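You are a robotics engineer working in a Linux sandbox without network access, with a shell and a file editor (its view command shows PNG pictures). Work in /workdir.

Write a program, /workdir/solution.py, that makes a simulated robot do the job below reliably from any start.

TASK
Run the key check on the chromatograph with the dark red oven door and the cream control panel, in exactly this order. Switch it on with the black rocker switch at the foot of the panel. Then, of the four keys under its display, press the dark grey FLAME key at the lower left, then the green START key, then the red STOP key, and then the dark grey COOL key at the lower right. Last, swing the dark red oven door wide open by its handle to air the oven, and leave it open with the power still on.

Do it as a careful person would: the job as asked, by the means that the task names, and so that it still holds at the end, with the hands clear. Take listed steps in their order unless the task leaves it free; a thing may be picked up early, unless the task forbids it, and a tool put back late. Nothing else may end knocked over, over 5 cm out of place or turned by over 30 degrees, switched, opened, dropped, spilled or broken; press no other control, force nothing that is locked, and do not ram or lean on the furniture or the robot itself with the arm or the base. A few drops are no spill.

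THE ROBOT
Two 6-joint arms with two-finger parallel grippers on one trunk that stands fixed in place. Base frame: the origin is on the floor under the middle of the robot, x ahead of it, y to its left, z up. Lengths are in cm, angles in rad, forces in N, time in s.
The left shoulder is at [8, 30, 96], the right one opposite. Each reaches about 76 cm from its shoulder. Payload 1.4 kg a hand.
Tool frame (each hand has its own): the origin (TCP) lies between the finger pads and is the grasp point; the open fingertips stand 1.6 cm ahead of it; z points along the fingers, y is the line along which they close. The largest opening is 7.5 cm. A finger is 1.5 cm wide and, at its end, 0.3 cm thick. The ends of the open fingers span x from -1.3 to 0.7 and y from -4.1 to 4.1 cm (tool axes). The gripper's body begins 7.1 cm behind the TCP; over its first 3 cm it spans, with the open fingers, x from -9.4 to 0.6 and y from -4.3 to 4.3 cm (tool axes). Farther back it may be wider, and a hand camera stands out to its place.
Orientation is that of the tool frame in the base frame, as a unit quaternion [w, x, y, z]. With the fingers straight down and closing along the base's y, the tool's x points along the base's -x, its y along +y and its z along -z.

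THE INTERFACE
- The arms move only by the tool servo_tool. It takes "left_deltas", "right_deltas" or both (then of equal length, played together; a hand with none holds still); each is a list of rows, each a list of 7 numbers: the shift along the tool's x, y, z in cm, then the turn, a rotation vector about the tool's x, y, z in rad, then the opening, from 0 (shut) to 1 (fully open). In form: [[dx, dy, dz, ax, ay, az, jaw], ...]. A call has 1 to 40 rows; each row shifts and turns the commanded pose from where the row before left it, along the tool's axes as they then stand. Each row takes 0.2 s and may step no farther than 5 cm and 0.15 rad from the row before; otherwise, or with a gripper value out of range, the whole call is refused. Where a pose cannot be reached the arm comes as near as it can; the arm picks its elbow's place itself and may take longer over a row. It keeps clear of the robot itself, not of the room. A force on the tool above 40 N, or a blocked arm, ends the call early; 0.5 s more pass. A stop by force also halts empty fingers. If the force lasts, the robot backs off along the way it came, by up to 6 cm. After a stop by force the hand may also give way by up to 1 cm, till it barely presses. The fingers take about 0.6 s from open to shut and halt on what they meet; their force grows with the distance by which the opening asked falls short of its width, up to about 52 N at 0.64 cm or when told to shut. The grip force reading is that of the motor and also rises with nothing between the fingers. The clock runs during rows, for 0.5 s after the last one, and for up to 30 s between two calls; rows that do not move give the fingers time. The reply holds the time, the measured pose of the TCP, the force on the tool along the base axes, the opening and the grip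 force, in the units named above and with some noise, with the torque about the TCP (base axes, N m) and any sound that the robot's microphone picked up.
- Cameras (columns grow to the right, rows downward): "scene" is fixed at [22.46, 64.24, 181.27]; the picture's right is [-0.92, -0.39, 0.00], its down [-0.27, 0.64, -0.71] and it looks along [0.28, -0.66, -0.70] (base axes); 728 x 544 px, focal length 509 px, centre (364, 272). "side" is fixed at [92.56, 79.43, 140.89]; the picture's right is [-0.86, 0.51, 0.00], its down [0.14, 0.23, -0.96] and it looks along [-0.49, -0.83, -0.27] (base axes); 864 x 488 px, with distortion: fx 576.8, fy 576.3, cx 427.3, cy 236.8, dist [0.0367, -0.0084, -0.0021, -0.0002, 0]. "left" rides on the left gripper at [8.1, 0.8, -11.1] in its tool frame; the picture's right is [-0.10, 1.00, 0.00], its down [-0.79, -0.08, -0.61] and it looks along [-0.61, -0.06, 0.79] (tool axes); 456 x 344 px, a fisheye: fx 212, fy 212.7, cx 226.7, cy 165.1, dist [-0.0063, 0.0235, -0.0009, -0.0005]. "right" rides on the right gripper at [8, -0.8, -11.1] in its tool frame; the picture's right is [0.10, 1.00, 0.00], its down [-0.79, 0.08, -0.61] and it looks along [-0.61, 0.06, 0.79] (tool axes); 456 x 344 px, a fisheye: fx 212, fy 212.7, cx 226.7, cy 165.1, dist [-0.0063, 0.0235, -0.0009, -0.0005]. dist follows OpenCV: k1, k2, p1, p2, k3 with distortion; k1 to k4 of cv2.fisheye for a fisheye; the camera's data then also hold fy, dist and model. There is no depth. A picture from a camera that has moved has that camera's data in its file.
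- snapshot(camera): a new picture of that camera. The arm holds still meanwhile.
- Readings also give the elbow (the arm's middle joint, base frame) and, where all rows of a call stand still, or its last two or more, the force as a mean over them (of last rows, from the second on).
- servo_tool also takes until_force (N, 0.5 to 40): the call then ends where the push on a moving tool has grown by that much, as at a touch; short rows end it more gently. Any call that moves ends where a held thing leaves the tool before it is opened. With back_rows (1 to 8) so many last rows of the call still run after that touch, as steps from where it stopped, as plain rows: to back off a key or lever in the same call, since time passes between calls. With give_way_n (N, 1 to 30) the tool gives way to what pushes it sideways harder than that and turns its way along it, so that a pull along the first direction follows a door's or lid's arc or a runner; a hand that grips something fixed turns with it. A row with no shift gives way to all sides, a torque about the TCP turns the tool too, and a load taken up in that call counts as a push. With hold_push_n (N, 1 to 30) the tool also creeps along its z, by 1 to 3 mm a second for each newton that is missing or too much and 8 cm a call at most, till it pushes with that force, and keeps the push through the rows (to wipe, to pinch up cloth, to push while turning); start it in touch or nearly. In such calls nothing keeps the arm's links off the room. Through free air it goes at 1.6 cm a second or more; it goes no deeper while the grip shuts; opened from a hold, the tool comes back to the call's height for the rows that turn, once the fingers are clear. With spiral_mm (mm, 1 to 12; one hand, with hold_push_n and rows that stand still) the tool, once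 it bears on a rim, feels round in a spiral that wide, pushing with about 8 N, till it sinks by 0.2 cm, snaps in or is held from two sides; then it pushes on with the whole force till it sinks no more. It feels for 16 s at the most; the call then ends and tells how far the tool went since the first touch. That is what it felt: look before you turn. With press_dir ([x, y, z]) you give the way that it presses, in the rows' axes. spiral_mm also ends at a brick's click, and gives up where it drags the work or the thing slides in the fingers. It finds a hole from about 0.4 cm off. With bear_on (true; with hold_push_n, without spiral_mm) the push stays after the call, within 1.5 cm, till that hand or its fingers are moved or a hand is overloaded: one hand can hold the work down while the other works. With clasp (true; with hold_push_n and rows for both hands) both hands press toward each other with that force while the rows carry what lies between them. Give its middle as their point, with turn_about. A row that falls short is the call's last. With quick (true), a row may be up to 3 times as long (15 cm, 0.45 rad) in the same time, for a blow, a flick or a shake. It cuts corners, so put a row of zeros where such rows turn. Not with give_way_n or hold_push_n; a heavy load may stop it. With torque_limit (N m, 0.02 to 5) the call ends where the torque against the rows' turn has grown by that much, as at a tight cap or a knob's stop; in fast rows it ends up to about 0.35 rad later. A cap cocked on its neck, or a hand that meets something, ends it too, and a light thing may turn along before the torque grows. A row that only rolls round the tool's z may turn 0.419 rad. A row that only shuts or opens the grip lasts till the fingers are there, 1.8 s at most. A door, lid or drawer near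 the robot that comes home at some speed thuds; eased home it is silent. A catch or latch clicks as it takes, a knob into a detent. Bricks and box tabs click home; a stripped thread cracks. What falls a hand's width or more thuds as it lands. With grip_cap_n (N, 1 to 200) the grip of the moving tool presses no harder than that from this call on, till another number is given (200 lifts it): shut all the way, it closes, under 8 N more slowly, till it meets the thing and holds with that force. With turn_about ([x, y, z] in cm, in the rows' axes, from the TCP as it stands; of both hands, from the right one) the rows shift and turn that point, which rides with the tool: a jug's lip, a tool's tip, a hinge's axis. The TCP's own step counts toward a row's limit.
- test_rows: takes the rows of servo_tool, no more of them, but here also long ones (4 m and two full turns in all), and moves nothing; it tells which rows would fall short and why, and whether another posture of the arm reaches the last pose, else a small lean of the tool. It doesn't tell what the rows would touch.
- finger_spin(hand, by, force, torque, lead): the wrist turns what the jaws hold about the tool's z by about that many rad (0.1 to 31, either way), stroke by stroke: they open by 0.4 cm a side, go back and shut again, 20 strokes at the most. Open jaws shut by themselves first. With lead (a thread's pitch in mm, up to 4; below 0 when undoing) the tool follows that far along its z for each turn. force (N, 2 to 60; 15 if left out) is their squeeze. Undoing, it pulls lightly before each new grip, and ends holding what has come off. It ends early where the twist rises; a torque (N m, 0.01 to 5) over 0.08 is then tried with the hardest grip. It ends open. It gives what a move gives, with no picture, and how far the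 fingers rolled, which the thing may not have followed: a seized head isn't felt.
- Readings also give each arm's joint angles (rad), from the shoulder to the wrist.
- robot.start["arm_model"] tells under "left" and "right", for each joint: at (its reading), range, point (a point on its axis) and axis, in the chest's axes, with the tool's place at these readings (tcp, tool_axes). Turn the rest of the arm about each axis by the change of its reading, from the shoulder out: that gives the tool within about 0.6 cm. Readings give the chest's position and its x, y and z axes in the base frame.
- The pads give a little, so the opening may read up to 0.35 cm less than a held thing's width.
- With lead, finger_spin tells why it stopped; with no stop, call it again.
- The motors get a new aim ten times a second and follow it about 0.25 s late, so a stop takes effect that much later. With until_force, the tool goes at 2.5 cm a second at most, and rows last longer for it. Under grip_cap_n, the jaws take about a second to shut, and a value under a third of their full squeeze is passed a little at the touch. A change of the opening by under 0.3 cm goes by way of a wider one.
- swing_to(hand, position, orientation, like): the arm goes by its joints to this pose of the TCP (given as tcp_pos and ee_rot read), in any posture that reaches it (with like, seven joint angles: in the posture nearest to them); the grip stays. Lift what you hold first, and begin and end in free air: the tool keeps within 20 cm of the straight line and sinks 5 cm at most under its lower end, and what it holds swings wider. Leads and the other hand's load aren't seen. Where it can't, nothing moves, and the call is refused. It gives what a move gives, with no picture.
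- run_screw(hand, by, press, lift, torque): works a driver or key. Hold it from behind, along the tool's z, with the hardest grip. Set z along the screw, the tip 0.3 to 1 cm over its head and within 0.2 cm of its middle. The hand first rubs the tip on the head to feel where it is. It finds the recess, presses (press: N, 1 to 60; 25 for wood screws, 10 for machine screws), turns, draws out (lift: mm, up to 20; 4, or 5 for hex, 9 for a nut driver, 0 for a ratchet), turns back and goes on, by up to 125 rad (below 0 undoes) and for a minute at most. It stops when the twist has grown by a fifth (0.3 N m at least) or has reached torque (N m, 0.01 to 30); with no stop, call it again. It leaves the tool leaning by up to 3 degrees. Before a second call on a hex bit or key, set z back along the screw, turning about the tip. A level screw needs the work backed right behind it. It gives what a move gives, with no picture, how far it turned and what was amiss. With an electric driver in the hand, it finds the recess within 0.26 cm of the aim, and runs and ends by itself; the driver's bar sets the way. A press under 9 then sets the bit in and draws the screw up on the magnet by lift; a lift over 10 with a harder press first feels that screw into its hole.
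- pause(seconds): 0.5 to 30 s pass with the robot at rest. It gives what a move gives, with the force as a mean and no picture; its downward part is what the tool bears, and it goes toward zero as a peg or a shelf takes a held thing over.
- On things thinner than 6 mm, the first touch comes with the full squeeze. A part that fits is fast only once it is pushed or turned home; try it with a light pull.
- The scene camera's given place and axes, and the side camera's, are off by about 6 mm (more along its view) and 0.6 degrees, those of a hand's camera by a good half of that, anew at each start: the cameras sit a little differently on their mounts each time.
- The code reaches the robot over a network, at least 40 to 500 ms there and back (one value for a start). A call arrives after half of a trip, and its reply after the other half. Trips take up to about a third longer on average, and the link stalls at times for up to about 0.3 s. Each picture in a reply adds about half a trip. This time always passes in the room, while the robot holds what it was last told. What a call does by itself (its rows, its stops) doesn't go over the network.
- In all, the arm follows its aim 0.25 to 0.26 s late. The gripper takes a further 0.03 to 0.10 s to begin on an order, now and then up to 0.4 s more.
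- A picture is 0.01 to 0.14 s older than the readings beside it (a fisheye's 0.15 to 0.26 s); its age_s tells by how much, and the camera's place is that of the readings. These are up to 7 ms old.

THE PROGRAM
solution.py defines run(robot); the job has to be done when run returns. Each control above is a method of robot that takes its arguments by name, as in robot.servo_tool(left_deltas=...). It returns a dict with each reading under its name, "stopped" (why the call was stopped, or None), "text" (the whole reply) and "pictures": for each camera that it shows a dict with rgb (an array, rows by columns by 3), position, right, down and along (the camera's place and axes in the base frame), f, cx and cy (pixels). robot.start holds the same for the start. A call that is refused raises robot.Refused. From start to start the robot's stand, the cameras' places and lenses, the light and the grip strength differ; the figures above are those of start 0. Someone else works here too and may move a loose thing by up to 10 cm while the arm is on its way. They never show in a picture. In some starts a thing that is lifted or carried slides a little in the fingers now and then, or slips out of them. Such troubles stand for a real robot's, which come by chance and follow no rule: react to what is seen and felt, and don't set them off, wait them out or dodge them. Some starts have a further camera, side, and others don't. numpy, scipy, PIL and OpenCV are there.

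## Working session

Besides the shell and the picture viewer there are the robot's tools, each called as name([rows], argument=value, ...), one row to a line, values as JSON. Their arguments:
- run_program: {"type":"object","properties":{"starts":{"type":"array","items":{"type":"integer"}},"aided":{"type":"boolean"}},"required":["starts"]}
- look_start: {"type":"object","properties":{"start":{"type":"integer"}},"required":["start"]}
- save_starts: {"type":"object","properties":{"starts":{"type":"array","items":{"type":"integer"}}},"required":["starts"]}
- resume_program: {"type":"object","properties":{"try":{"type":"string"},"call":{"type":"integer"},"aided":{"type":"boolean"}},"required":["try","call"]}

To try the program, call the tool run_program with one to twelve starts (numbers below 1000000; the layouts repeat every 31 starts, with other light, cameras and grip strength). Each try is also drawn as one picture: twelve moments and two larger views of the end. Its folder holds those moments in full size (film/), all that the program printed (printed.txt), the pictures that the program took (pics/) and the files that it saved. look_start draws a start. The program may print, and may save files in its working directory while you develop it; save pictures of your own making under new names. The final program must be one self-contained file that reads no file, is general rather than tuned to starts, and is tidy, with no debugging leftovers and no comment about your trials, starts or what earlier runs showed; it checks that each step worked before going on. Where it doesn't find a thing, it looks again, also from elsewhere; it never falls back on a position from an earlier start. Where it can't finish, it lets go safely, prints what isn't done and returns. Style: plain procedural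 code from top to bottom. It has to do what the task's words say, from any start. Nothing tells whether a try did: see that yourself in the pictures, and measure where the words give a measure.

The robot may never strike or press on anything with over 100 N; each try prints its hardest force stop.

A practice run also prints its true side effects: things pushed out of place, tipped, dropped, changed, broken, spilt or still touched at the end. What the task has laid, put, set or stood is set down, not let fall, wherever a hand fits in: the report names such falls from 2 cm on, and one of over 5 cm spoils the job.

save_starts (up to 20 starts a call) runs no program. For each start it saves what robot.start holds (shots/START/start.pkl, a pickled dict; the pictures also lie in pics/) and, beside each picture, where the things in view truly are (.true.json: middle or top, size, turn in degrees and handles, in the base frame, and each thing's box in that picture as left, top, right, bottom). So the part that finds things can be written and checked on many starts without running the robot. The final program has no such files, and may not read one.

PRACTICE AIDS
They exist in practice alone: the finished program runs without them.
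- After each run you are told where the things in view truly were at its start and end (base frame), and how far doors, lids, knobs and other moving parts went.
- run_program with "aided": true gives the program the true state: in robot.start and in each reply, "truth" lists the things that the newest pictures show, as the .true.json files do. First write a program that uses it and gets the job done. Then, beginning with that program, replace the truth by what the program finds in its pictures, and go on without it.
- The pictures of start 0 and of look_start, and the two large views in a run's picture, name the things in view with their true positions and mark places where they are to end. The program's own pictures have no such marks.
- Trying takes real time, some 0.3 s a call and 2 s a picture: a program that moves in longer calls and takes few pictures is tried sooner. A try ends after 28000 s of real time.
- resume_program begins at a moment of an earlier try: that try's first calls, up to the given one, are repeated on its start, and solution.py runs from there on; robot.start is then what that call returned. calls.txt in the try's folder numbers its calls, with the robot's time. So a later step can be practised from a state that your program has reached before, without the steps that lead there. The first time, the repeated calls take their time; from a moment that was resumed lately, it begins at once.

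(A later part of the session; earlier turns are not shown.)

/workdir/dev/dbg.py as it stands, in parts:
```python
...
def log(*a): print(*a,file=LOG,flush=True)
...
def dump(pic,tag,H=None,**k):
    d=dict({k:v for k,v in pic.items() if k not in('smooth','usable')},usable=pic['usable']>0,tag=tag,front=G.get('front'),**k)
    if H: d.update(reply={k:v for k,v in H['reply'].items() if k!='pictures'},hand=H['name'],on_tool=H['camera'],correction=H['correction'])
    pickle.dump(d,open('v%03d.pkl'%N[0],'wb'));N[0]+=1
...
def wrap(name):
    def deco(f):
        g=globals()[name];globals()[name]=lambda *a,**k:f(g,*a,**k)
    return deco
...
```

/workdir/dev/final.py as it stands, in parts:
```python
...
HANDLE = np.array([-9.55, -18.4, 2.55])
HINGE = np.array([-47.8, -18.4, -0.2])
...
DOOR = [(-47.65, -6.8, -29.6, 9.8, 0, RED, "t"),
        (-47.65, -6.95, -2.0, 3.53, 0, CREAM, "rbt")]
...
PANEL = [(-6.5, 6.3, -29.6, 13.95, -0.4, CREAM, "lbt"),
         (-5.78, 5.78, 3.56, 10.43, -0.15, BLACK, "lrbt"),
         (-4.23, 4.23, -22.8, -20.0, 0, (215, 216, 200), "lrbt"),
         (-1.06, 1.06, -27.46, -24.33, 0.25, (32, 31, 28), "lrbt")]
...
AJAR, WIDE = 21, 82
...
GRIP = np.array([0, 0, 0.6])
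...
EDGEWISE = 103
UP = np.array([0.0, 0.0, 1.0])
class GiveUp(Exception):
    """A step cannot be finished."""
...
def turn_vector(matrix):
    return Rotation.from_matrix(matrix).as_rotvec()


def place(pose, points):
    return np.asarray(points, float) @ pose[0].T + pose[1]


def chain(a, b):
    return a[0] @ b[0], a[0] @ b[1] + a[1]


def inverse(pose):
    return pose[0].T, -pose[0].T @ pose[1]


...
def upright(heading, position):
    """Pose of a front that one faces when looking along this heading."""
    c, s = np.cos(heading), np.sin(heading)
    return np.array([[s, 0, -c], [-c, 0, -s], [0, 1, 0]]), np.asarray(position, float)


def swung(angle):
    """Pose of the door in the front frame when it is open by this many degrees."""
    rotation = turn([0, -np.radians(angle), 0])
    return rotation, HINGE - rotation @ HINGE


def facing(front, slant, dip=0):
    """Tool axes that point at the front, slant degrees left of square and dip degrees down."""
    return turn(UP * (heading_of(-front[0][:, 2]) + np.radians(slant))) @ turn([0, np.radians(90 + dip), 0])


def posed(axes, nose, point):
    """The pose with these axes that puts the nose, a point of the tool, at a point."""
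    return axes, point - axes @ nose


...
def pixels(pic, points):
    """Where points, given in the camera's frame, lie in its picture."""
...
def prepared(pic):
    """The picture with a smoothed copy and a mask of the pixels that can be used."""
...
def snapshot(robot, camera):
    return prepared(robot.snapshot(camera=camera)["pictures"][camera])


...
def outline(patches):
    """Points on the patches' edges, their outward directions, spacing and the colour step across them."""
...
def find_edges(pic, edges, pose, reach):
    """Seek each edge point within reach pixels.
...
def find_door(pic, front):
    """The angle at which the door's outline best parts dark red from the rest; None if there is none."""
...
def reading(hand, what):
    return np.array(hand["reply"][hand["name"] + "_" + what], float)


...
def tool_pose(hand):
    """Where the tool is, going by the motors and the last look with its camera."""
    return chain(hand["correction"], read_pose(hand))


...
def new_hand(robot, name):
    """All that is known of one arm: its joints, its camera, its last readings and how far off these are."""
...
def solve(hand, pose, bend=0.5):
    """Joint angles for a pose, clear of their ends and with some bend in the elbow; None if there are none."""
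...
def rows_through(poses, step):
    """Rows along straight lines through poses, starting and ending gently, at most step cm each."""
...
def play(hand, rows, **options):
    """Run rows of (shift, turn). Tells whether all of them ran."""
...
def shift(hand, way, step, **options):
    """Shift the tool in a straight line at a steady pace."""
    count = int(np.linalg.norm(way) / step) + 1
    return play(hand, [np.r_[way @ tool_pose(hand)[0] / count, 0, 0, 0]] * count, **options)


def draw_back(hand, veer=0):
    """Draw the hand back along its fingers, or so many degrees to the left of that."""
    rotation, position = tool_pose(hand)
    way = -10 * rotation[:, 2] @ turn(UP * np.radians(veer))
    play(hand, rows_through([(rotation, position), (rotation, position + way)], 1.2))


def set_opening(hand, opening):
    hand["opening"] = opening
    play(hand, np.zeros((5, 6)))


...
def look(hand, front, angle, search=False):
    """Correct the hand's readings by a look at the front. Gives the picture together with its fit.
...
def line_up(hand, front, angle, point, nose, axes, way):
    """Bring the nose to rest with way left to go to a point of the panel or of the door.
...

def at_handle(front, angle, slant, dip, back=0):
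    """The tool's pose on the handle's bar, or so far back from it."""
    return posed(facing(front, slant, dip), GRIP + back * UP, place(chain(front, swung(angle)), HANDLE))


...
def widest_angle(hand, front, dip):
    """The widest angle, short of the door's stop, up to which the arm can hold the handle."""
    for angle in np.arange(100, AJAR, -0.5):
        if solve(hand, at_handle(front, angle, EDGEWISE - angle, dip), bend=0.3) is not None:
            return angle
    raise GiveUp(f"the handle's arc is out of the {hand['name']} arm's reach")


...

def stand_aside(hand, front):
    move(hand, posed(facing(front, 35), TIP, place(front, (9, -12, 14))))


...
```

run_program(starts=[2,5,18,22,23,3], aided=true)

```text
start 2: the program ran to its end; ended at 250 s after 131 calls; force stops 0; side effects: none; picture: runs/016_start2/film.png
truly, at the start (base frame, cm): flame chromatograph power switch middle [63.2, -18.1, 94.2], turned to -0.0 degrees (shut 0.0, open 20.0); flame chromatograph flame key middle [64.9, -16.7, 118.7], slid to -0.0 (shut 0.0, open 0.2); flame chromatograph start key middle [64.9, -16.7, 121.7], slid to -0.0 (shut 0.0, open 0.2); flame chromatograph stop key middle [61.8, -19.8, 121.7], slid to -0.0 (shut 0.0, open 0.2); flame chromatograph cool key middle [61.8, -19.8, 118.7], slid to -0.0 (shut 0.0, open 0.2); flame chromatograph oven door middle [84.1, -0.3, 110.6], turned to 0.0 degrees (shut 0.0, open 105.0); autosampler vial middle [63.4, -37.9, 89.7], turned -135.0 degrees; autosampler vial middle [63.3, -41.0, 89.7], turned -135.0 degrees; vial rack middle [66.5, -39.6, 88.5], turned -138.0 degrees; autosampler vial middle [66.2, -44.3, 89.7], turned -135.0 degrees; autosampler vial middle [67.9, -42.8, 89.7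], turned -135.0 degrees; bench paper middle [68.4, -44.1, 87.5], its own corners [[66.1, -32.6, 87.5], [57.2, -40.6, 87.6], [70.6, -55.5, 87.5], [79.5, -47.5, 87.5]], 100% lying open; spares upper drawer middle [76.3, -28.4, 73.4], slid to 0.0 (shut 0.0, open 36.0)
truly, at the end (base frame, cm): flame chromatograph power switch middle [63.2, -18.1, 94.4], turned to 20.0 degrees (shut 0.0, open 20.0); flame chromatograph flame key middle [64.9, -16.7, 118.7], slid to -0.0 (shut 0.0, open 0.2); flame chromatograph start key middle [64.9, -16.7, 121.7], slid to -0.0 (shut 0.0, open 0.2); flame chromatograph stop key middle [61.8, -19.8, 121.7], slid to -0.0 (shut 0.0, open 0.2); flame chromatograph cool key middle [61.8, -19.8, 118.7], slid to -0.0 (shut 0.0, open 0.2); flame chromatograph oven door middle [82.5, 29.3, 110.6], turned to 92.4 degrees (shut 0.0, open 105.0); autosampler vial middle [63.4, -37.9, 89.7], turned -135.0 degrees; autosampler vial middle [66.7, -34.9, 89.7], turned -135.0 degrees; autosampler vial middle [63.3, -41.0, 89.7], turned -135.0 degrees; vial rack middle [66.5, -39.6, 88.5], turned -138.0 degrees; autosampler vial middle [68.0, -39.7, 89.7], turned -135.0 degrees; autosampler vial middle [67.9, -42.8, 89.7], turned -135.0 degrees; autosampler vial middle [66.2, -44.3, 89.7], turned -135.0 degrees; autosampler vial middle [71.1, -39.8, 89.7], turned -135.0 degrees; bench paper middle [68.4, -44.1, 87.5], its own corners [[66.1, -32.6, 87.5], [57.2, -40.6, 87.6], [70.6, -55.5, 87.5], [79.5, -47.5, 87.5]], 100% lying open
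truly, parts that move: flame chromatograph power switch turns from 0 (shut) to 20 (open) degrees: -0 at the start, -0 to 20 on the way, 20 at the end; flame chromatograph flame key slides from 0 (shut) to 2 (open) mm: -0 at the start, -0 to 2 on the way, -0 at the end; flame chromatograph start key slides from 0 (shut) to 2 (open) mm: -0 at the start, -0 to 2 on the way, -0 at the end; flame chromatograph stop key slides from 0 (shut) to 2 (open) mm: -0 at the start, -0 to 2 on the way, -0 at the end; flame chromatograph cool key slides from 0 (shut) to 2 (open) mm: -0 at the start, -0 to 2 on the way, -0 at the end; flame chromatograph oven door turns from 0 (shut) to 105 (open) degrees: 0 at the start, 0 to 92.4 on the way, 92.4 at the end; spares upper drawer slides from 0 (shut) to 360 (open) mm: 0 at the start, 0 to 0 on the way, 0 at the end; spares lower drawer slides from 0 (shut) to 360 (open) mm: 0 at the start, 0 to 0 on the way, 0 at the end
Key check done: the power is on and the oven door stands open at about 91 degrees.
{'looks': 32, 'fail': 0, 'share': 0.8, 'clicks': [1, 1, 1, 1, 1], 'ups': [4, 4, 3, 4, 3, 2, 3], 'doors': [19, 'w90.5', 91], 'stops': 0, 'disp': ['0.00', '0.52', '0.54', '0.98', '0.55', '0.49']}

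start 5: the program ran to its end; ended at 266 s after 135 calls; force stops 0; side effects: none; picture: runs/016_start5/film.png
truly, at the start (base frame, cm): flame chromatograph power switch middle [63.2, -18.1, 94.2], turned to -0.0 degrees (shut 0.0, open 20.0); flame chromatograph flame key middle [64.9, -16.7, 118.7], slid to -0.0 (shut 0.0, open 0.2); flame chromatograph start key middle [64.9, -16.7, 121.7], slid to -0.0 (shut 0.0, open 0.2); flame chromatograph stop key middle [61.8, -19.8, 121.7], slid to -0.0 (shut 0.0, open 0.2); flame chromatograph cool key middle [61.8, -19.8, 118.7], slid to -0.0 (shut 0.0, open 0.2); flame chromatograph oven door middle [84.1, -0.3, 110.6], turned to 0.0 degrees (shut 0.0, open 105.0); vial rack middle [66.5, -39.6, 88.5], turned -138.0 degrees; autosampler vial middle [66.2, -44.3, 89.7], turned -135.0 degrees; autosampler vial middle [67.9, -42.8, 89.7], turned -135.0 degrees; bench paper middle [68.4, -44.1, 87.5], its own corners [[66.1, -32.6, 87.5], [57.2, -40.6, 87.6], [70.6, -55.5, 87.5], [79.5, -47.5, 87.5]], 100% lying open; spares upper drawer middle [76.3, -28.4, 73.4], slid to 0.0 (shut 0.0, open 36.0)
truly, at the end (base frame, cm): flame chromatograph power switch middle [63.2, -18.1, 94.4], turned to 20.0 degrees (shut 0.0, open 20.0); flame chromatograph flame key middle [64.9, -16.7, 118.7], slid to -0.0 (shut 0.0, open 0.2); flame chromatograph start key middle [64.9, -16.7, 121.7], slid to -0.0 (shut 0.0, open 0.2); flame chromatograph stop key middle [61.8, -19.8, 121.7], slid to -0.0 (shut 0.0, open 0.2); flame chromatograph cool key middle [61.8, -19.8, 118.7], slid to -0.0 (shut 0.0, open 0.2); flame chromatograph oven door middle [82.7, 29.5, 110.6], turned to 93.3 degrees (shut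 0.0, open 105.0); autosampler vial middle [63.4, -37.9, 89.7], turned -135.0 degrees; autosampler vial middle [66.7, -34.9, 89.7], turned -135.0 degrees; autosampler vial middle [63.3, -41.0, 89.7], turned -135.0 degrees; vial rack middle [66.5, -39.6, 88.5], turned -138.0 degrees; autosampler vial middle [68.0, -39.7, 89.7], turned -135.0 degrees; autosampler vial middle [67.9, -42.8, 89.7], turned -135.0 degrees; autosampler vial middle [71.1, -39.8, 89.7], turned -135.0 degrees; autosampler vial middle [66.2, -44.3, 89.7], turned -135.0 degrees; bench paper middle [68.4, -44.1, 87.5], its own corners [[66.1, -32.6, 87.5], [57.2, -40.6, 87.6], [70.6, -55.5, 87.5], [79.5, -47.5, 87.5]], 100% lying open
truly, parts that move: flame chromatograph power switch turns from 0 (shut) to 20 (open) degrees: -0 at the start, -0 to 20 on the way, 20 at the end; flame chromatograph flame key slides from 0 (shut) to 2 (open) mm: -0 at the start, -0 to 2 on the way, -0 at the end; flame chromatograph start key slides from 0 (shut) to 2 (open) mm: -0 at the start, -0 to 2 on the way, -0 at the end; flame chromatograph stop key slides from 0 (shut) to 2 (open) mm: -0 at the start, -0 to 2 on the way, -0 at the end; flame chromatograph cool key slides from 0 (shut) to 2 (open) mm: -0 at the start, -0 to 2 on the way, -0 at the end; flame chromatograph oven door turns from 0 (shut) to 105 (open) degrees: 0 at the start, 0 to 93.5 on the way, 93.3 at the end; spares upper drawer slides from 0 (shut) to 360 (open) mm: 0 at the start, 0 to 0 on the way, 0 at the end; spares lower drawer slides from 0 (shut) to 360 (open) mm: 0 at the start, 0 to 0 on the way, 0 at the end
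Key check done: the power is on and the oven door stands open at about 92 degrees.
{'looks': 33, 'fail': 0, 'share': 0.9, 'clicks': [1, 1, 1, 1, 1], 'ups': [4, 3, 3, 4, 4, 2, 4], 'doors': [19, 'w94.5', 92], 'stops': 2, 'disp': ['0.00', '0.38', '0.42', '0.86', '0.34', '0.30']}

start 18: the program ran to its end; ended at 230 s after 119 calls; force stops 0; side effects: none; picture: runs/016_start18/film.png
truly, at the start (base frame, cm): flame chromatograph power switch middle [66.8, -21.6, 94.2], turned to -0.0 degrees (shut 0.0, open 20.0); flame chromatograph flame key middle [68.4, -20.2, 118.7], slid to -0.0 (shut 0.0, open 0.2); flame chromatograph start key middle [68.4, -20.2, 121.7], slid to -0.0 (shut 0.0, open 0.2); flame chromatograph stop key middle [65.3, -23.3, 121.7], slid to -0.0 (shut 0.0, open 0.2); flame chromatograph cool key middle [65.3, -23.3, 118.7], slid to -0.0 (shut 0.0, open 0.2); flame chromatograph oven door middle [87.6, -3.8, 110.6], turned to 0.0 degrees (shut 0.0, open 105.0); vial rack middle [70.0, -43.1, 88.5], turned -138.0 degrees; autosampler vial middle [71.6, -43.2, 89.7], turned -135.0 degrees; autosampler vial middle [69.8, -47.8, 89.7], turned -135.0 degrees; autosampler vial middle [71.4, -46.3, 89.7], turned -135.0 degrees; bench paper middle [71.9, -47.6, 87.5], its own corners [[69.7, -36.1, 87.5], [60.8, -44.2, 87.6], [74.1, -59.0, 87.5], [83.1, -51.0, 87.5]], 100% lying open; spares upper drawer middle [79.8, -31.9, 73.4], slid to 0.0 (shut 0.0, open 36.0)
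truly, at the end (base frame, cm): flame chromatograph power switch middle [66.8, -21.6, 94.4], turned to 20.0 degrees (shut 0.0, open 20.0); flame chromatograph flame key middle [68.4, -20.2, 118.7], slid to -0.0 (shut 0.0, open 0.2); flame chromatograph start key middle [68.4, -20.2, 121.7], slid to -0.0 (shut 0.0, open 0.2); flame chromatograph stop key middle [65.3, -23.3, 121.7], slid to -0.0 (shut 0.0, open 0.2); flame chromatograph cool key middle [65.3, -23.3, 118.7], slid to -0.0 (shut 0.0, open 0.2); flame chromatograph oven door middle [86.2, 26.0, 110.6], turned to 93.3 degrees (shut 0.0, open 105.0); autosampler vial middle [67.0, -41.4, 89.7], turned -135.0 degrees; autosampler vial middle [70.2, -38.5, 89.7], turned -135.0 degrees; autosampler vial middle [66.8, -44.5, 89.7], turned -135.0 degrees; vial rack middle [70.0, -43.1, 88.5], turned -138.0 degrees; autosampler vial middle [71.6, -43.2, 89.7], turned -135.0 degrees; autosampler vial middle [71.4, -46.3, 89.7], turned -135.0 degrees; autosampler vial middle [69.8, -47.8, 89.7], turned -135.0 degrees; autosampler vial middle [74.7, -43.4, 89.7], turned -135.0 degrees; bench paper middle [71.9, -47.6, 87.5], its own corners [[69.7, -36.1, 87.5], [60.8, -44.2, 87.6], [74.1, -59.0, 87.5], [83.1, -51.0, 87.5]], 100% lying open
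truly, parts that move: flame chromatograph power switch turns from 0 (shut) to 20 (open) degrees: -0 at the start, -0 to 20 on the way, 20 at the end; flame chromatograph flame key slides from 0 (shut) to 2 (open) mm: -0 at the start, -0 to 2 on the way, -0 at the end; flame chromatograph start key slides from 0 (shut) to 2 (open) mm: -0 at the start, -0 to 2 on the way, -0 at the end; flame chromatograph stop key slides from 0 (shut) to 2 (open) mm: -0 at the start, -0 to 2 on the way, -0 at the end; flame chromatograph cool key slides from 0 (shut) to 2 (open) mm: -0 at the start, -0 to 2 on the way, -0 at the end; flame chromatograph oven door turns from 0 (shut) to 105 (open) degrees: 0 at the start, 0 to 93.3 on the way, 93.3 at the end; spares upper drawer slides from 0 (shut) to 360 (open) mm: 0 at the start, 0 to 0 on the way, 0 at the end; spares lower drawer slides from 0 (shut) to 360 (open) mm: 0 at the start, 0 to 0 on the way, 0 at the end
Key check done: the power is on and the oven door stands open at about 93 degrees.
{'looks': 29, 'fail': 0, 'share': 0.79, 'clicks': [1, 1, 1, 1, 1], 'ups': [2, 4, 2, 3, 5, 2, 2], 'doors': [20, 'w91.5', 93], 'stops': 0, 'disp': ['0.00', '0.53', '0.55', '0.97', '0.53', '0.53']}

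start 22: the program ran to its end; ended at 256 s after 136 calls; force stops 0; side effects: none; picture: runs/016_start22/film.png
truly, at the start (base frame, cm): flame chromatograph power switch middle [66.8, -21.6, 94.2], turned to -0.0 degrees (shut 0.0, open 20.0); flame chromatograph flame key middle [68.4, -20.2, 118.7], slid to -0.0 (shut 0.0, open 0.2); flame chromatograph start key middle [68.4, -20.2, 121.7], slid to -0.0 (shut 0.0, open 0.2); flame chromatograph stop key middle [65.3, -23.3, 121.7], slid to -0.0 (shut 0.0, open 0.2); flame chromatograph cool key middle [65.3, -23.3, 118.7], slid to -0.0 (shut 0.0, open 0.2); flame chromatograph oven door middle [87.6, -3.8, 110.6], turned to 0.0 degrees (shut 0.0, open 105.0); autosampler vial middle [67.0, -41.4, 89.7], turned -135.0 degrees; autosampler vial middle [66.8, -44.5, 89.7], turned -135.0 degrees; vial rack middle [70.0, -43.1, 88.5], turned -138.0 degrees; autosampler vial middle [71.6, -43.2, 89.7], turned -135.0 degrees; autosampler vial middle [69.8, -47.8, 89.7], turned -135.0 degrees; autosampler vial middle [71.4, -46.3, 89.7], turned -135.0 degrees; bench paper middle [71.9, -47.6, 87.5], its own corners [[69.7, -36.1, 87.5], [60.8, -44.2, 87.6], [74.1, -59.0, 87.5], [83.1, -51.0, 87.5]], 100% lying open; autosampler vial middle [74.7, -43.4, 89.7], turned -135.0 degrees; spares upper drawer middle [79.8, -31.9, 73.4], slid to 0.0 (shut 0.0, open 36.0)
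truly, at the end (base frame, cm): flame chromatograph power switch middle [66.8, -21.6, 94.4], turned to 20.0 degrees (shut 0.0, open 20.0); flame chromatograph flame key middle [68.4, -20.2, 118.7], slid to -0.0 (shut 0.0, open 0.2); flame chromatograph start key middle [68.4, -20.2, 121.7], slid to -0.0 (shut 0.0, open 0.2); flame chromatograph stop key middle [65.3, -23.3, 121.7], slid to -0.0 (shut 0.0, open 0.2); flame chromatograph cool key middle [65.3, -23.3, 118.7], slid to -0.0 (shut 0.0, open 0.2); flame chromatograph oven door middle [85.7, 25.4, 110.6], turned to 91.3 degrees (shut 0.0, open 105.0); autosampler vial middle [67.0, -41.4, 89.7], turned -135.0 degrees; autosampler vial middle [70.2, -38.5, 89.7], turned -135.0 degrees; autosampler vial middle [66.8, -44.5, 89.7], turned -135.0 degrees; vial rack middle [70.0, -43.1, 88.5], turned -138.0 degrees; autosampler vial middle [71.6, -43.2, 89.7], turned -135.0 degrees; autosampler vial middle [71.4, -46.3, 89.7], turned -135.0 degrees; autosampler vial middle [74.7, -43.4, 89.7], turned -135.0 degrees; autosampler vial middle [69.8, -47.8, 89.7], turned -135.0 degrees; bench paper middle [71.9, -47.6, 87.5], its own corners [[69.7, -36.1, 87.5], [60.8, -44.2, 87.6], [74.1, -59.0, 87.5], [83.1, -51.0, 87.5]], 100% lying open
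truly, parts that move: flame chromatograph power switch turns from 0 (shut) to 20 (open) degrees: -0 at the start, -0 to 20 on the way, 20 at the end; flame chromatograph flame key slides from 0 (shut) to 2 (open) mm: -0 at the start, -0 to 2 on the way, -0 at the end; flame chromatograph start key slides from 0 (shut) to 2 (open) mm: -0 at the start, -0 to 2 on the way, -0 at the end; flame chromatograph stop key slides from 0 (shut) to 2 (open) mm: -0 at the start, -0 to 2 on the way, -0 at the end; flame chromatograph cool key slides from 0 (shut) to 2 (open) mm: -0 at the start, -0 to 2 on the way, -0 at the end; flame chromatograph oven door turns from 0 (shut) to 105 (open) degrees: 0 at the start, 0 to 91.3 on the way, 91.3 at the end; spares upper drawer slides from 0 (shut) to 360 (open) mm: 0 at the start, 0 to 0 on the way, 0 at the end; spares lower drawer slides from 0 (shut) to 360 (open) mm: 0 at the start, 0 to 0 on the way, 0 at the end
Key check done: the power is on and the oven door stands open at about 90 degrees.
{'looks': 34, 'fail': 0, 'share': 0.91, 'clicks': [1, 1, 1, 1, 1], 'ups': [5, 2, 4, 4, 4, 2, 4], 'doors': [19, 'w93.5', 90], 'stops': 0, 'disp': ['0.00', '0.51', '0.49', '0.96', '0.47', '0.46']}

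start 23: the program ran to its end; ended at 293 s after 146 calls; force stops 0; side effects: none; picture: runs/016_start23/film.png
truly, at the start (base frame, cm): flame chromatograph power switch middle [66.8, -21.6, 94.2], turned to -0.0 degrees (shut 0.0, open 20.0); flame chromatograph flame key middle [68.4, -20.2, 118.7], slid to -0.0 (shut 0.0, open 0.2); flame chromatograph start key middle [68.4, -20.2, 121.7], slid to -0.0 (shut 0.0, open 0.2); flame chromatograph stop key middle [65.3, -23.3, 121.7], slid to -0.0 (shut 0.0, open 0.2); flame chromatograph cool key middle [65.3, -23.3, 118.7], slid to -0.0 (shut 0.0, open 0.2); flame chromatograph oven door middle [87.6, -3.8, 110.6], turned to 0.0 degrees (shut 0.0, open 105.0); autosampler vial middle [67.0, -41.4, 89.7], turned -135.0 degrees; autosampler vial middle [66.8, -44.5, 89.7], turned -135.0 degrees; vial rack middle [70.0, -43.1, 88.5], turned -138.0 degrees; autosampler vial middle [71.6, -43.2, 89.7], turned -135.0 degrees; autosampler vial middle [69.8, -47.8, 89.7], turned -135.0 degrees; autosampler vial middle [71.4, -46.3, 89.7], turned -135.0 degrees; bench paper middle [71.9, -47.6, 87.5], its own corners [[69.7, -36.1, 87.5], [60.8, -44.2, 87.6], [74.1, -59.0, 87.5], [83.1, -51.0, 87.5]], 100% lying open; autosampler vial middle [74.7, -43.4, 89.7], turned -135.0 degrees; spares upper drawer middle [79.8, -31.9, 73.4], slid to 0.0 (shut 0.0, open 36.0)
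truly, at the end (base frame, cm): flame chromatograph power switch middle [66.8, -21.6, 94.4], turned to 20.0 degrees (shut 0.0, open 20.0); flame chromatograph flame key middle [68.4, -20.2, 118.7], slid to -0.0 (shut 0.0, open 0.2); flame chromatograph start key middle [68.4, -20.2, 121.7], slid to -0.0 (shut 0.0, open 0.2); flame chromatograph stop key middle [65.3, -23.3, 121.7], slid to -0.0 (shut 0.0, open 0.2); flame chromatograph cool key middle [65.3, -23.3, 118.7], slid to -0.0 (shut 0.0, open 0.2); flame chromatograph oven door middle [85.9, 25.6, 110.6], turned to 91.9 degrees (shut 0.0, open 105.0); autosampler vial middle [70.2, -38.5, 89.7], turned -135.0 degrees; autosampler vial middle [67.0, -41.4, 89.7], turned -135.0 degrees; autosampler vial middle [66.8, -44.5, 89.7], turned -135.0 degrees; vial rack middle [70.0, -43.1, 88.5], turned -138.0 degrees; autosampler vial middle [71.6, -43.2, 89.7], turned -135.0 degrees; autosampler vial middle [74.7, -43.4, 89.7], turned -135.0 degrees; autosampler vial middle [71.4, -46.3, 89.7], turned -135.0 degrees; autosampler vial middle [69.8, -47.8, 89.7], turned -135.0 degrees; bench paper middle [71.9, -47.6, 87.5], its own corners [[69.7, -36.1, 87.5], [60.8, -44.2, 87.6], [74.1, -59.0, 87.5], [83.1, -51.0, 87.5]], 100% lying open
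truly, parts that move: flame chromatograph power switch turns from 0 (shut) to 20 (open) degrees: -0 at the start, -0 to 20 on the way, 20 at the end; flame chromatograph flame key slides from 0 (shut) to 2 (open) mm: -0 at the start, -0 to 2 on the way, -0 at the end; flame chromatograph start key slides from 0 (shut) to 2 (open) mm: -0 at the start, -0 to 2 on the way, -0 at the end; flame chromatograph stop key slides from 0 (shut) to 2 (open) mm: -0 at the start, -0 to 2 on the way, -0 at the end; flame chromatograph cool key slides from 0 (shut) to 2 (open) mm: -0 at the start, -0 to 2 on the way, -0 at the end; flame chromatograph oven door turns from 0 (shut) to 105 (open) degrees: 0 at the start, 0 to 91.9 on the way, 91.9 at the end; spares upper drawer slides from 0 (shut) to 360 (open) mm: 0 at the start, 0 to 0 on the way, 0 at the end; spares lower drawer slides from 0 (shut) to 360 (open) mm: 0 at the start, 0 to 0 on the way, 0 at the end
Key check done: the power is on and the oven door stands open at about 91 degrees.
{'looks': 37, 'fail': 0, 'share': 0.84, 'clicks': [1, 1, 1, 1, 1], 'ups': [5, 4, 4, 5, 4, 3, 3], 'doors': [20, 'w93.0', 91], 'stops': 1, 'disp': ['0.00', '0.55', '0.57', '0.99', '0.53', '0.48']}

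start 3: the program ran to its end; ended at 190 s after 96 calls; force stops 0; side effects: none; picture: runs/016_start3/film.png
truly, at the start (base frame, cm): flame chromatograph power switch middle [59.7, -21.6, 94.2], turned to -0.0 degrees (shut 0.0, open 20.0); flame chromatograph flame key middle [61.4, -20.2, 118.7], slid to -0.0 (shut 0.0, open 0.2); flame chromatograph start key middle [61.4, -20.2, 121.7], slid to -0.0 (shut 0.0, open 0.2); flame chromatograph stop key middle [58.2, -23.3, 121.7], slid to -0.0 (shut 0.0, open 0.2); flame chromatograph cool key middle [58.2, -23.3, 118.7], slid to -0.0 (shut 0.0, open 0.2); flame chromatograph oven door middle [80.6, -3.8, 110.6], turned to 0.0 degrees (shut 0.0, open 105.0); autosampler vial middle [59.9, -41.4, 89.7], turned -135.0 degrees; autosampler vial middle [59.7, -44.5, 89.7], turned -135.0 degrees; vial rack middle [62.9, -43.1, 88.5], turned -138.0 degrees; autosampler vial middle [64.5, -43.2, 89.7], turned -135.0 degrees; autosampler vial middle [62.7, -47.8, 89.7], turned -135.0 degrees; autosampler vial middle [64.3, -46.3, 89.7], turned -135.0 degrees; bench paper middle [64.8, -47.6, 87.5], its own corners [[62.6, -36.1, 87.5], [53.7, -44.2, 87.6], [67.1, -59.0, 87.5], [76.0, -51.0, 87.5]], 100% lying open; autosampler vial middle [67.6, -43.4, 89.7], turned -135.0 degrees; spares upper drawer middle [72.8, -31.9, 73.4], slid to 0.0 (shut 0.0, open 36.0)
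truly, at the end (base frame, cm): flame chromatograph power switch middle [59.7, -21.6, 94.4], turned to 20.0 degrees (shut 0.0, open 20.0); flame chromatograph flame key middle [61.4, -20.2, 118.7], slid to -0.0 (shut 0.0, open 0.2); flame chromatograph start key middle [61.4, -20.2, 121.7], slid to -0.0 (shut 0.0, open 0.2); flame chromatograph stop key middle [58.2, -23.3, 121.7], slid to -0.0 (shut 0.0, open 0.2); flame chromatograph cool key middle [58.2, -23.3, 118.7], slid to -0.0 (shut 0.0, open 0.2); flame chromatograph oven door middle [75.6, 2.6, 110.6], turned to 22.8 degrees (shut 0.0, open 105.0); autosampler vial middle [59.9, -41.4, 89.7], turned -135.0 degrees; autosampler vial middle [63.2, -38.5, 89.7], turned -135.0 degrees; autosampler vial middle [59.7, -44.5, 89.7], turned -135.0 degrees
truly, parts that move: flame chromatograph power switch turns from 0 (shut) to 20 (open) degrees: -0 at the start, -0 to 20 on the way, 20 at the end; flame chromatograph flame key slides from 0 (shut) to 2 (open) mm: -0 at the start, -0 to 2 on the way, -0 at the end; flame chromatograph start key slides from 0 (shut) to 2 (open) mm: -0 at the start, -0 to 2 on the way, -0 at the end; flame chromatograph stop key slides from 0 (shut) to 2 (open) mm: -0 at the start, -0 to 2 on the way, -0 at the end; flame chromatograph cool key slides from 0 (shut) to 2 (open) mm: -0 at the start, -0 to 2 on the way, -0 at the end; flame chromatograph oven door turns from 0 (shut) to 105 (open) degrees: 0 at the start, 0 to 22.8 on the way, 22.8 at the end; spares upper drawer slides from 0 (shut) to 360 (open) mm: 0 at the start, 0 to 0 on the way, 0 at the end; spares lower drawer slides from 0 (shut) to 360 (open) mm: 0 at the start, 0 to 0 on the way, 0 at the end
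Stopped: the handle is out of the left arm's reach. Not done: swing the oven door wide open, check that the power is still on.
{'looks': 25, 'fail': 0, 'share': 0.92, 'clicks': [1, 1, 1, 1, 1], 'ups': [4, 3, 3, 3, 3, 2], 'doors': [21], 'stops': 0, 'disp': ['0.00', '0.44', '0.47', '0.95', '0.50']}
```

```bash
cd /workdir; tail -12 runs/016_start3/log.txt | cut -c1-200; head -1 runs/016_start3/log.txt
cat > dev/t9.py <<'E'
import pickle,glob,sys
exec(open('/workdir/dev/final.py').read())
np.set_printoptions(precision=2,suppress=True,linewidth=170)
class FR:
    def __init__(s,n): s.start=pickle.load(open(f'/workdir/shots/{n}/start.pkl','rb'))
def load(d):
    P={}
    for f in sorted(glob.glob(f'/workdir/runs/{d}/v*.pkl')):
        p=pickle.load(open(f,'rb'))
        P[int(f[-7:-4])]=dict(prepared(p),usable=p['usable'].astype(np.float32))
    return P
def drawfit(p,pose=None,angle=None,k=2):
    pose=pose or p['pose'];angle=p.get('angle',0) if angle is None else angle
    im=cv2.resize(p['rgb'][...,::-1],None,fx=k,fy=k,interpolation=cv2.INTER_CUBIC)
    for patches,F in((PANEL,pose),(DOOR,chain(pose,swung(angle)))):
        e=outline(patches);pts,at,ac,ln,seen=find_edges(p,e,F,3)
        pr=pixels(p,place(F,pts));r=((pr-at)*ac).sum(1)
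        for q in (pixels(p,place(F,e[0]))+.5)*k:
            if abs(q).max()<4000: cv2.circle(im,(int(q[0]),int(q[1])),1,(255,0,0),-1)
        for q,d in zip((pr+.5)*k,r): cv2.circle(im,(int(q[0]),int(q[1])),2,(0,255,0) if abs(d)<1 else (0,0,255),-1)
    for q in (pixels(p,place(F,HANDLE+np.outer(np.arange(-4,5),[0,1,0])))+.5)*k: cv2.circle(im,(int(q[0]),int(q[1])),1,(0,255,255),-1)
    return im[::-1,::-1] if p.get('model')=='fisheye' else im
def sheet(ims,n=2):
    while len(ims)%n: ims.append(ims[0]*0)
    cv2.imwrite('/tmp/a.png',np.vstack([np.hstack(ims[k:k+n]) for k in range(0,len(ims),n)]))
STANDS=dict(A=(60,-21.9),B=(60,-14.83),C=(63.54,-18.36),D=(67.07,-21.9))
E
cat > dev/t17.py <<'E'
from t9 import *
H=new_hand(FR(3),'left');print(H['limits'])
lim=H['limits'].copy()
for k,(x,y) in STANDS.items():
    F=upright(np.radians(-45),(x,y,120.2))
    for ang in (15,21,26):
        for slant in (14,21,29):
            out=[]
            for back in (0,6,8,11):
                H['limits']=lim+[-1,1]
                q=solve(H,at_handle(F,ang,slant,-10,back),0.1);out.append(q[[1,2,3,4]] if q is not None else None)
            print(k,ang,slant,*out)
E
cd dev; python3 t17.py
```

```text
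150 r look [ -7.3  -17.93  12.19] v22 fit 0.94 1485 a=0.0 F [ 5.  1. -0.] w 2.81 el 1.82  powe=20
155 r look [ -7.7  -18.57   7.67] v23 fit 0.92 1345 a=0.0 F [4. 0. 1.] w 2.81 el 1.78  powe=20
160 r look [ -8.67 -18.26   4.45] v24 fit 0.92 1285 a=0.0 F [3. 0. 1.] w 2.81 el 1.69  powe=20
163 r play [ -9.87 -18.24   1.46]  F [7. 0. 2.] w 2.81 el 1.58  powe=20
165 r play [-10.07 -18.23   1.64] ang 0.0 F [5. 0. 1.] w 0.88 el 1.58  powe=20 oven=0.1
170 r play [-10.92 -18.42   8.75] ang 10.8 F [3. 0. 1.] w 0.88 el 1.57  powe=20 oven=10.2
175 r play [-12.69 -18.58  14.87] ang 20.2 F [ 7. -2. -0.] w 0.88 el 1.44  powe=20 oven=19.6
177 r play [-12.84 -18.6   15.33] ang 20.9 F [ 7. -2. -1.] w 0.88 el 1.42  powe=20 oven=20.3
179 r play [-13.39 -18.6   15.87]  F [ 7. -1. -0.] w 1.78 el 1.41  powe=20 oven=21
182 r back [-10.36 -19.11  25.38]  F [-5. -0.  1.] w 1.78 el 1.54  powe=20 oven=22.8
door seen 21
190 r back [ 14.86 -11.51  22.18]  F [-2.  2. -1.] w 0.00 el 2.64  powe=20 oven=22.8
front [ 58.73 -20.9  119.15] scene
[[-2.58  3.02]
 [-1.54  2.06]
 [ 0.03  3.05]
 [-1.54  1.54]
 [ 0.03  3.11]
 [-2.06  2.06]]
A 15 14 [ 0.67  1.77 -1.04  1.62] [ 0.53  2.08 -1.21  1.63] [ 0.48  2.17 -1.26  1.63] [ 0.42  2.31 -1.34  1.64]
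A 15 21 [ 0.68  1.75 -1.04  1.79] [ 0.54  2.06 -1.21  1.82] [ 0.5   2.15 -1.26  1.83] [ 0.44  2.28 -1.34  1.85]
A 15 29 [ 0.71  1.7  -1.03  1.98] [ 0.58  2.   -1.2   2.03] [ 0.54  2.09 -1.25  2.05] [ 0.49  2.21 -1.33  2.09]
A 21 14 [ 0.57  1.94 -1.12  1.57] [ 0.44  2.23 -1.27  1.57] [ 0.4   2.32 -1.32  1.57] [ 0.34  2.46 -1.4   1.57]
A 21 21 [ 0.58  1.93 -1.12  1.74] [ 0.45  2.22 -1.27  1.77] [ 0.41  2.31 -1.32  1.78] [ 0.35  2.44 -1.4   1.8 ]
A 21 29 [ 0.6   1.9  -1.11  1.93] [ 0.48  2.17 -1.27  1.99] [ 0.44  2.26 -1.32  2.01] [ 0.39  2.38 -1.39  2.05]
A 26 14 [ 0.5   2.06 -1.17  1.52] [ 0.37  2.34 -1.32  1.51] [ 0.33  2.43 -1.36  1.51] [ 0.27  2.56 -1.43  1.5 ]
A 26 21 [ 0.51  2.06 -1.17  1.69] [ 0.38  2.34 -1.32  1.71] [ 0.33  2.42 -1.36  1.72] [ 0.28  2.55 -1.43  1.74]
A 26 29 [ 0.52  2.03 -1.17  1.89] [ 0.4   2.3  -1.32  1.94] [ 0.36  2.38 -1.36  1.96] [ 0.31  2.5  -1.44  2.  ]
B 15 14 [ 0.57  1.95 -1.12  1.49] [ 0.43  2.24 -1.28  1.47] [ 0.39  2.33 -1.33  1.47] [ 0.33  2.46 -1.4   1.46]
B 15 21 [ 0.57  1.95 -1.12  1.66] [ 0.43  2.24 -1.28  1.67] [ 0.39  2.33 -1.33  1.68] [ 0.33  2.46 -1.4   1.69]
B 15 29 [ 0.58  1.93 -1.12  1.85] [ 0.45  2.21 -1.28  1.9 ] [ 0.42  2.3  -1.33  1.91] [ 0.36  2.42 -1.4   1.94]
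B 21 14 [ 0.48  2.1  -1.19  1.42] [ 0.35  2.37 -1.33  1.4 ] [ 0.31  2.46 -1.38  1.39] [ 0.26  2.58 -1.45  1.37]
B 21 21 [ 0.48  2.11 -1.19  1.6 ] [ 0.35  2.38 -1.33  1.6 ] [ 0.31  2.47 -1.38  1.6 ] [ 0.25  2.6  -1.45  1.61]
B 21 29 [ 0.49  2.09 -1.19  1.79] [ 0.36  2.36 -1.33  1.83] [ 0.32  2.44 -1.38  1.85] [ 0.27  2.57 -1.45  1.88]
B 26 14 [ 0.43  2.19 -1.23  1.36] [ 0.3   2.46 -1.37  1.32] [ 0.26  2.54 -1.41  1.3 ] [ 0.21  2.66 -1.48  1.27]
B 26 21 [ 0.42  2.21 -1.23  1.53] [ 0.29  2.47 -1.36  1.52] [ 0.25  2.56 -1.41  1.52] [ 0.19  2.68 -1.47  1.52]
B 26 29 [ 0.42  2.2  -1.23  1.73] [ 0.29  2.46 -1.36  1.76] [ 0.25  2.55 -1.41  1.78] [ 0.2   2.67 -1.48  1.8 ]
C 15 14 [ 0.71  1.7  -1.01  1.52] [ 0.56  2.02 -1.18  1.51] [ 0.52  2.12 -1.24  1.51] [ 0.46  2.26 -1.32  1.51]
C 15 21 [ 0.71  1.69 -1.01  1.69] [ 0.56  2.01 -1.18  1.7 ] [ 0.52  2.11 -1.24  1.71] [ 0.46  2.25 -1.31  1.72]
C 15 29 [ 0.73  1.66 -1.01  1.87] [ 0.59  1.97 -1.18  1.92] [ 0.55  2.07 -1.23  1.93] [ 0.49  2.2  -1.31  1.96]
C 21 14 [ 0.62  1.87 -1.09  1.46] [ 0.48  2.16 -1.25  1.45] [ 0.44  2.26 -1.3   1.44] [ 0.38  2.39 -1.37  1.43]
C 21 21 [ 0.62  1.87 -1.09  1.63] [ 0.48  2.17 -1.25  1.64] [ 0.43  2.26 -1.3   1.65] [ 0.37  2.39 -1.37  1.65]
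C 21 29 [ 0.63  1.85 -1.08  1.83] [ 0.49  2.14 -1.24  1.86] [ 0.46  2.23 -1.3   1.88] [ 0.4   2.36 -1.37  1.9 ]
C 26 14 [ 0.55  1.98 -1.14  1.41] [ 0.42  2.26 -1.29  1.38] [ 0.38  2.35 -1.34  1.37] [ 0.32  2.48 -1.41  1.35]
C 26 21 [ 0.55  1.99 -1.14  1.58] [ 0.41  2.27 -1.29  1.58] [ 0.37  2.36 -1.34  1.58] [ 0.31  2.49 -1.41  1.58]
C 26 29 [ 0.56  1.97 -1.14  1.77] [ 0.43  2.25 -1.29  1.81] [ 0.39  2.34 -1.34  1.82] [ 0.33  2.47 -1.41  1.84]
D 15 14 [ 0.87  1.39 -0.87  1.55] [ 0.7   1.77 -1.07  1.55] [ 0.65  1.88 -1.13  1.54] [ 0.58  2.03 -1.22  1.54]
D 15 21 [ 0.88  1.38 -0.87  1.71] [ 0.71  1.76 -1.07  1.73] [ 0.66  1.87 -1.13  1.73] [ 0.59  2.02 -1.21  1.75]
D 15 29 [ 0.9   1.34 -0.86  1.89] [ 0.73  1.71 -1.06  1.93] [ 0.69  1.81 -1.12  1.95] [ 0.62  1.96 -1.2   1.97]
D 21 14 [ 0.76  1.6  -0.97  1.5 ] [ 0.61  1.93 -1.15  1.49] [ 0.56  2.03 -1.2   1.49] [ 0.5   2.18 -1.28  1.48]
D 21 21 [ 0.77  1.6  -0.97  1.66] [ 0.61  1.93 -1.15  1.68] [ 0.56  2.03 -1.2   1.68] [ 0.5   2.18 -1.28  1.69]
D 21 29 [ 0.78  1.57 -0.96  1.85] [ 0.63  1.9  -1.14  1.89] [ 0.59  1.99 -1.2   1.9 ] [ 0.53  2.13 -1.28  1.93]
D 26 14 [ 0.69  1.73 -1.03  1.45] [ 0.55  2.05 -1.2   1.43] [ 0.5   2.14 -1.25  1.42] [ 0.44  2.28 -1.33  1.41]
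D 26 21 [ 0.69  1.74 -1.03  1.61] [ 0.54  2.05 -1.2   1.62] [ 0.5   2.15 -1.25  1.62] [ 0.44  2.29 -1.33  1.63]
D 26 29 [ 0.7   1.72 -1.03  1.8 ] [ 0.56  2.03 -1.19  1.84] [ 0.52  2.12 -1.25  1.85] [ 0.46  2.25 -1.33  1.87]
```

```bash
cd /workdir/dev; cat > t18.py <<'E'
from t9 import *
H=new_hand(FR(3),'left')
for k,(x,y) in STANDS.items():
    F=upright(np.radians(-45),(x,y,120.2))
    print(k,[(dip,widest_angle(H,F,dip)) for dip in (-25,-20,-15,-10,-5,0,5,10)])
lim=H['limits'].copy();H['limits']=lim+[-1,1]
F=upright(np.radians(-45),(*STANDS['B'],120.2))
for dip in(-10,0):
  for a in range(20,100,10):
    print(dip,a,solve(H,at_handle(F,a,np.interp(a,(21,96),(21,7)),dip),0.1))
# corrections seen
for d in sorted(glob.glob('/workdir/runs/01[56]_*')):
    P=load(d.split('/')[-1]);o=[]
    for h in('right','left'):
        L=[p for p in P.values() if p.get('hand')==h]
        if L: o.append(np.degrees(turn_vector(L[-2]['correction'][0])).round(1))
    print(d[-11:],*o)
E
python3 t18.py
```

```text
A [(-25, np.float64(97.0)), (-20, np.float64(98.0)), (-15, np.float64(98.5)), (-10, np.float64(99.0)), (-5, np.float64(99.0)), (0, np.float64(98.5)), (5, np.float64(97.5)), (10, np.float64(96.0))]
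B [(-25, np.float64(93.5)), (-20, np.float64(94.0)), (-15, np.float64(95.0)), (-10, np.float64(95.5)), (-5, np.float64(95.5)), (0, np.float64(95.0)), (5, np.float64(94.0)), (10, np.float64(92.5))]
C [(-25, np.float64(92.5)), (-20, np.float64(93.0)), (-15, np.float64(93.5)), (-10, np.float64(94.0)), (-5, np.float64(94.0)), (0, np.float64(93.5)), (5, np.float64(92.5)), (10, np.float64(91.0))]
D [(-25, np.float64(90.5)), (-20, np.float64(91.5)), (-15, np.float64(92.0)), (-10, np.float64(92.0)), (-5, np.float64(92.0)), (0, np.float64(91.0)), (5, np.float64(90.0)), (10, np.float64(89.0))]
-10 20 [ 0.46  0.49  2.08 -1.18  1.61 -0.01]
-10 30 [ 0.3   0.38  2.27 -1.25  1.43  0.03]
-10 40 [ 0.11  0.33  2.35 -1.29  1.2   0.07]
-10 50 [-0.1   0.36  2.32 -1.32  0.96  0.12]
-10 60 [-0.28  0.46  2.17 -1.31  0.76  0.19]
-10 70 [-0.41  0.61  1.92 -1.27  0.61  0.26]
-10 80 [-0.49  0.82  1.56 -1.18  0.5   0.33]
-10 90 [-0.53  1.1   1.02 -0.98  0.43  0.39]
0 20 [ 0.46  0.4   2.01 -0.84  1.61 -0.  ]
0 30 [ 0.31  0.27  2.19 -0.89  1.43 -0.  ]
0 40 [ 0.11  0.2   2.28 -0.91  1.2  -0.  ]
0 50 [-0.1   0.23  2.25 -0.9   0.96 -0.  ]
0 60 [-0.27  0.33  2.11 -0.87  0.75 -0.  ]
0 70 [-0.4   0.49  1.86 -0.78  0.59 -0.  ]
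0 80 [-0.48  0.7   1.51 -0.65  0.48 -0.  ]
0 90 [-0.52  1.    0.97 -0.4   0.41  0.  ]
/015_start0 [ 0.6 -0.6 -0.5] [ 1.3 -1.9 -0. ]
/015_start1 [-1.9  0.4  1. ] [5.4 0.7 0.1]
/015_start2 [ 4.9 -3.6  0.3] [ 3.  -2.   2.9]
/015_start8 [ 2.6 -4.3 -0.7] [-1.9 -0.7 -0.7]
016_start18 [ 4.8 -4.4 -1.1] [-0.3  1.7 -0.2]
/016_start2 [ 4.9 -3.7  0.2] [ 3.1 -1.9  2.8]
016_start22 [0.9 1.1 0.5] [-0.6  3.3 -1.5]
016_start23 [-2.2  1.3 -0. ] [-0.5  3.9 -0.8]
/016_start3 [-2.5  1.6  1.2]
/016_start5 [ 3.3 -1.3 -0.9] [-3.2  4.5 -0.7]
```

```bash
cd /workdir; python3 - <<'E'
s=open('dev/final.py').read()
a=s.index("def at_handle");b=s.index("def stand_aside")
new='''def at_handle(front, angle, slant, back=0):
    """The tool's pose on the handle's bar, or so far back from it."""
    return posed(facing(front, slant, -4), GRIP + back * UP, place(chain(front, swung(angle)), HANDLE))


def holds_bar(hand):
    return hand["opening"] == 0 and 0.45 < reading(hand, "gripper_width") < 1.5


def held_angle(hand, front):
    """The door's angle, going by where the hand holds its handle."""
    arm, shut = place(inverse(front), place(tool_pose(hand), GRIP)) - HINGE, HANDLE - HINGE
    return np.degrees(np.arctan2(arm[2], arm[0]) - np.arctan2(shut[2], shut[0]))


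def grip_slant(hand, front, angle):
    """A slant, not far from square to the door, at which the arm can come up to the handle."""
    for slant in np.arange(min(22, 42 - angle), 90 - angle, 4):
        if all(solve(hand, at_handle(front, angle, slant, back)) is not None for back in (0, 11)):
            return slant
    raise GiveUp(f"the handle is out of the {hand['name']} arm's reach")


def widest_angle(hand, front):
    """The widest angle, short of the door's stop, up to which the arm can hold the handle."""
    for angle in np.arange(100, AJAR, -0.5):
        if solve(hand, at_handle(front, angle, EDGEWISE - angle), bend=0.3) is not None:
            return angle
    raise GiveUp(f"the handle's arc is out of the {hand['name']} arm's reach")


def take_handle(hand, front, angle, slant):
    """Shut the fingers on the handle's bar. Gives the door's angle as the hand's camera saw it."""
    hand["opening"] = 2.8
    standoff = at_handle(front, angle, slant, 11)
    (move if hand["at_work"] else raise_hand)(hand, standoff)
    angle = look(hand, front, angle, search=True)["angle"]
    axes = standoff[0]
    shift(hand, line_up(hand, front, angle, HANDLE, GRIP, axes, 3 * axes[:, 2]), 0.4, until_force=20)
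    set_opening(hand, 0)
    return angle


def pull(hand, front, goal, slants):
    """Draw the held handle along its arc, bit by bit, while the hand pivots on the bar between two slants.

    It ends early where the bar is lost or the door gets no farther. Gives the door's angle.
    """
    first = angle = held_angle(hand, front)
    while angle < goal - 0.7 and holds_bar(hand):
        angles = np.linspace(angle, min(angle + 12, goal), 7)
        poses = [at_handle(front, a, np.interp(a, (first, goal), slants)) for a in angles]
        play(hand, rows_through(poses, 0.45), until_force=25)
        angle = held_angle(hand, front)
        if angle < angles[0] + 0.5:
            break
    return angle


def let_go(hand, veer=0):
    """Free the handle, if it is held, and draw the hand back."""
    if holds_bar(hand):
        set_opening(hand, 1.8)
    draw_back(hand, veer)


def swing_door(hand, front, camera, angle, wide):
    """Open the door by its handle, ajar or wide, gripping anew if it falls short. Gives its angle."""
    for _ in range(4):
        slant = grip_slant(hand, front, angle)
        angle = take_handle(hand, front, angle, slant)
        if holds_bar(hand):
            goal = widest_angle(hand, front) if wide else AJAR
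            angle = pull(hand, front, goal, (slant, EDGEWISE - goal if wide else slant))
        let_go(hand, veer=25 if angle > WIDE else 0)  # held edgewise, the fingers must keep off the door's edge
        seen = find_door(snapshot(hand["robot"], camera), front)
        angle = max(angle if seen is None else seen, 0.1)
        if angle >= (WIDE if wide else AJAR - 6):
            return angle
    raise GiveUp(f"the door stands at only {angle:.0f} degrees")


'''
s=s[:a]+new+s[b:]
open('dev/final.py','w').write(s)
E
cat > dev/fault.py <<'E'

# ======== dev fault injection (by start position and light; never in the final program)
FAULT=dict(slip=[SLIPS],blind=BLIND)
@wrap('play')
def _(g,H,rows,**k):
    r=g(H,rows,**k)
    if k.get('until_force') and holds_bar(H) and FAULT['slip'] and held_angle(H,G['front'])>FAULT['slip'][0]:
        FAULT['slip'].pop(0);log('INJECT slip')
        set_opening(H,2.0);g(H,[[0,0,-0.6,0,0,0]]*4);set_opening(H,0)
    return r
@wrap('find_front')
def _(g,pic):
    if FAULT['blind'] and pic.get('model')!='fisheye': return None
    r=g(pic);dump(pic,'find');log('find_front',None if r is None else r[1]);return r
E
cat dev/final.py dev/dbg.py > solution.py; sed 's/SLIPS/8,40,65/; s/BLIND/True/' dev/fault.py >> solution.py; python3 -c "exec(open('solution.py').read())"; rm -f log.txt
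```

```text
(no output)
```

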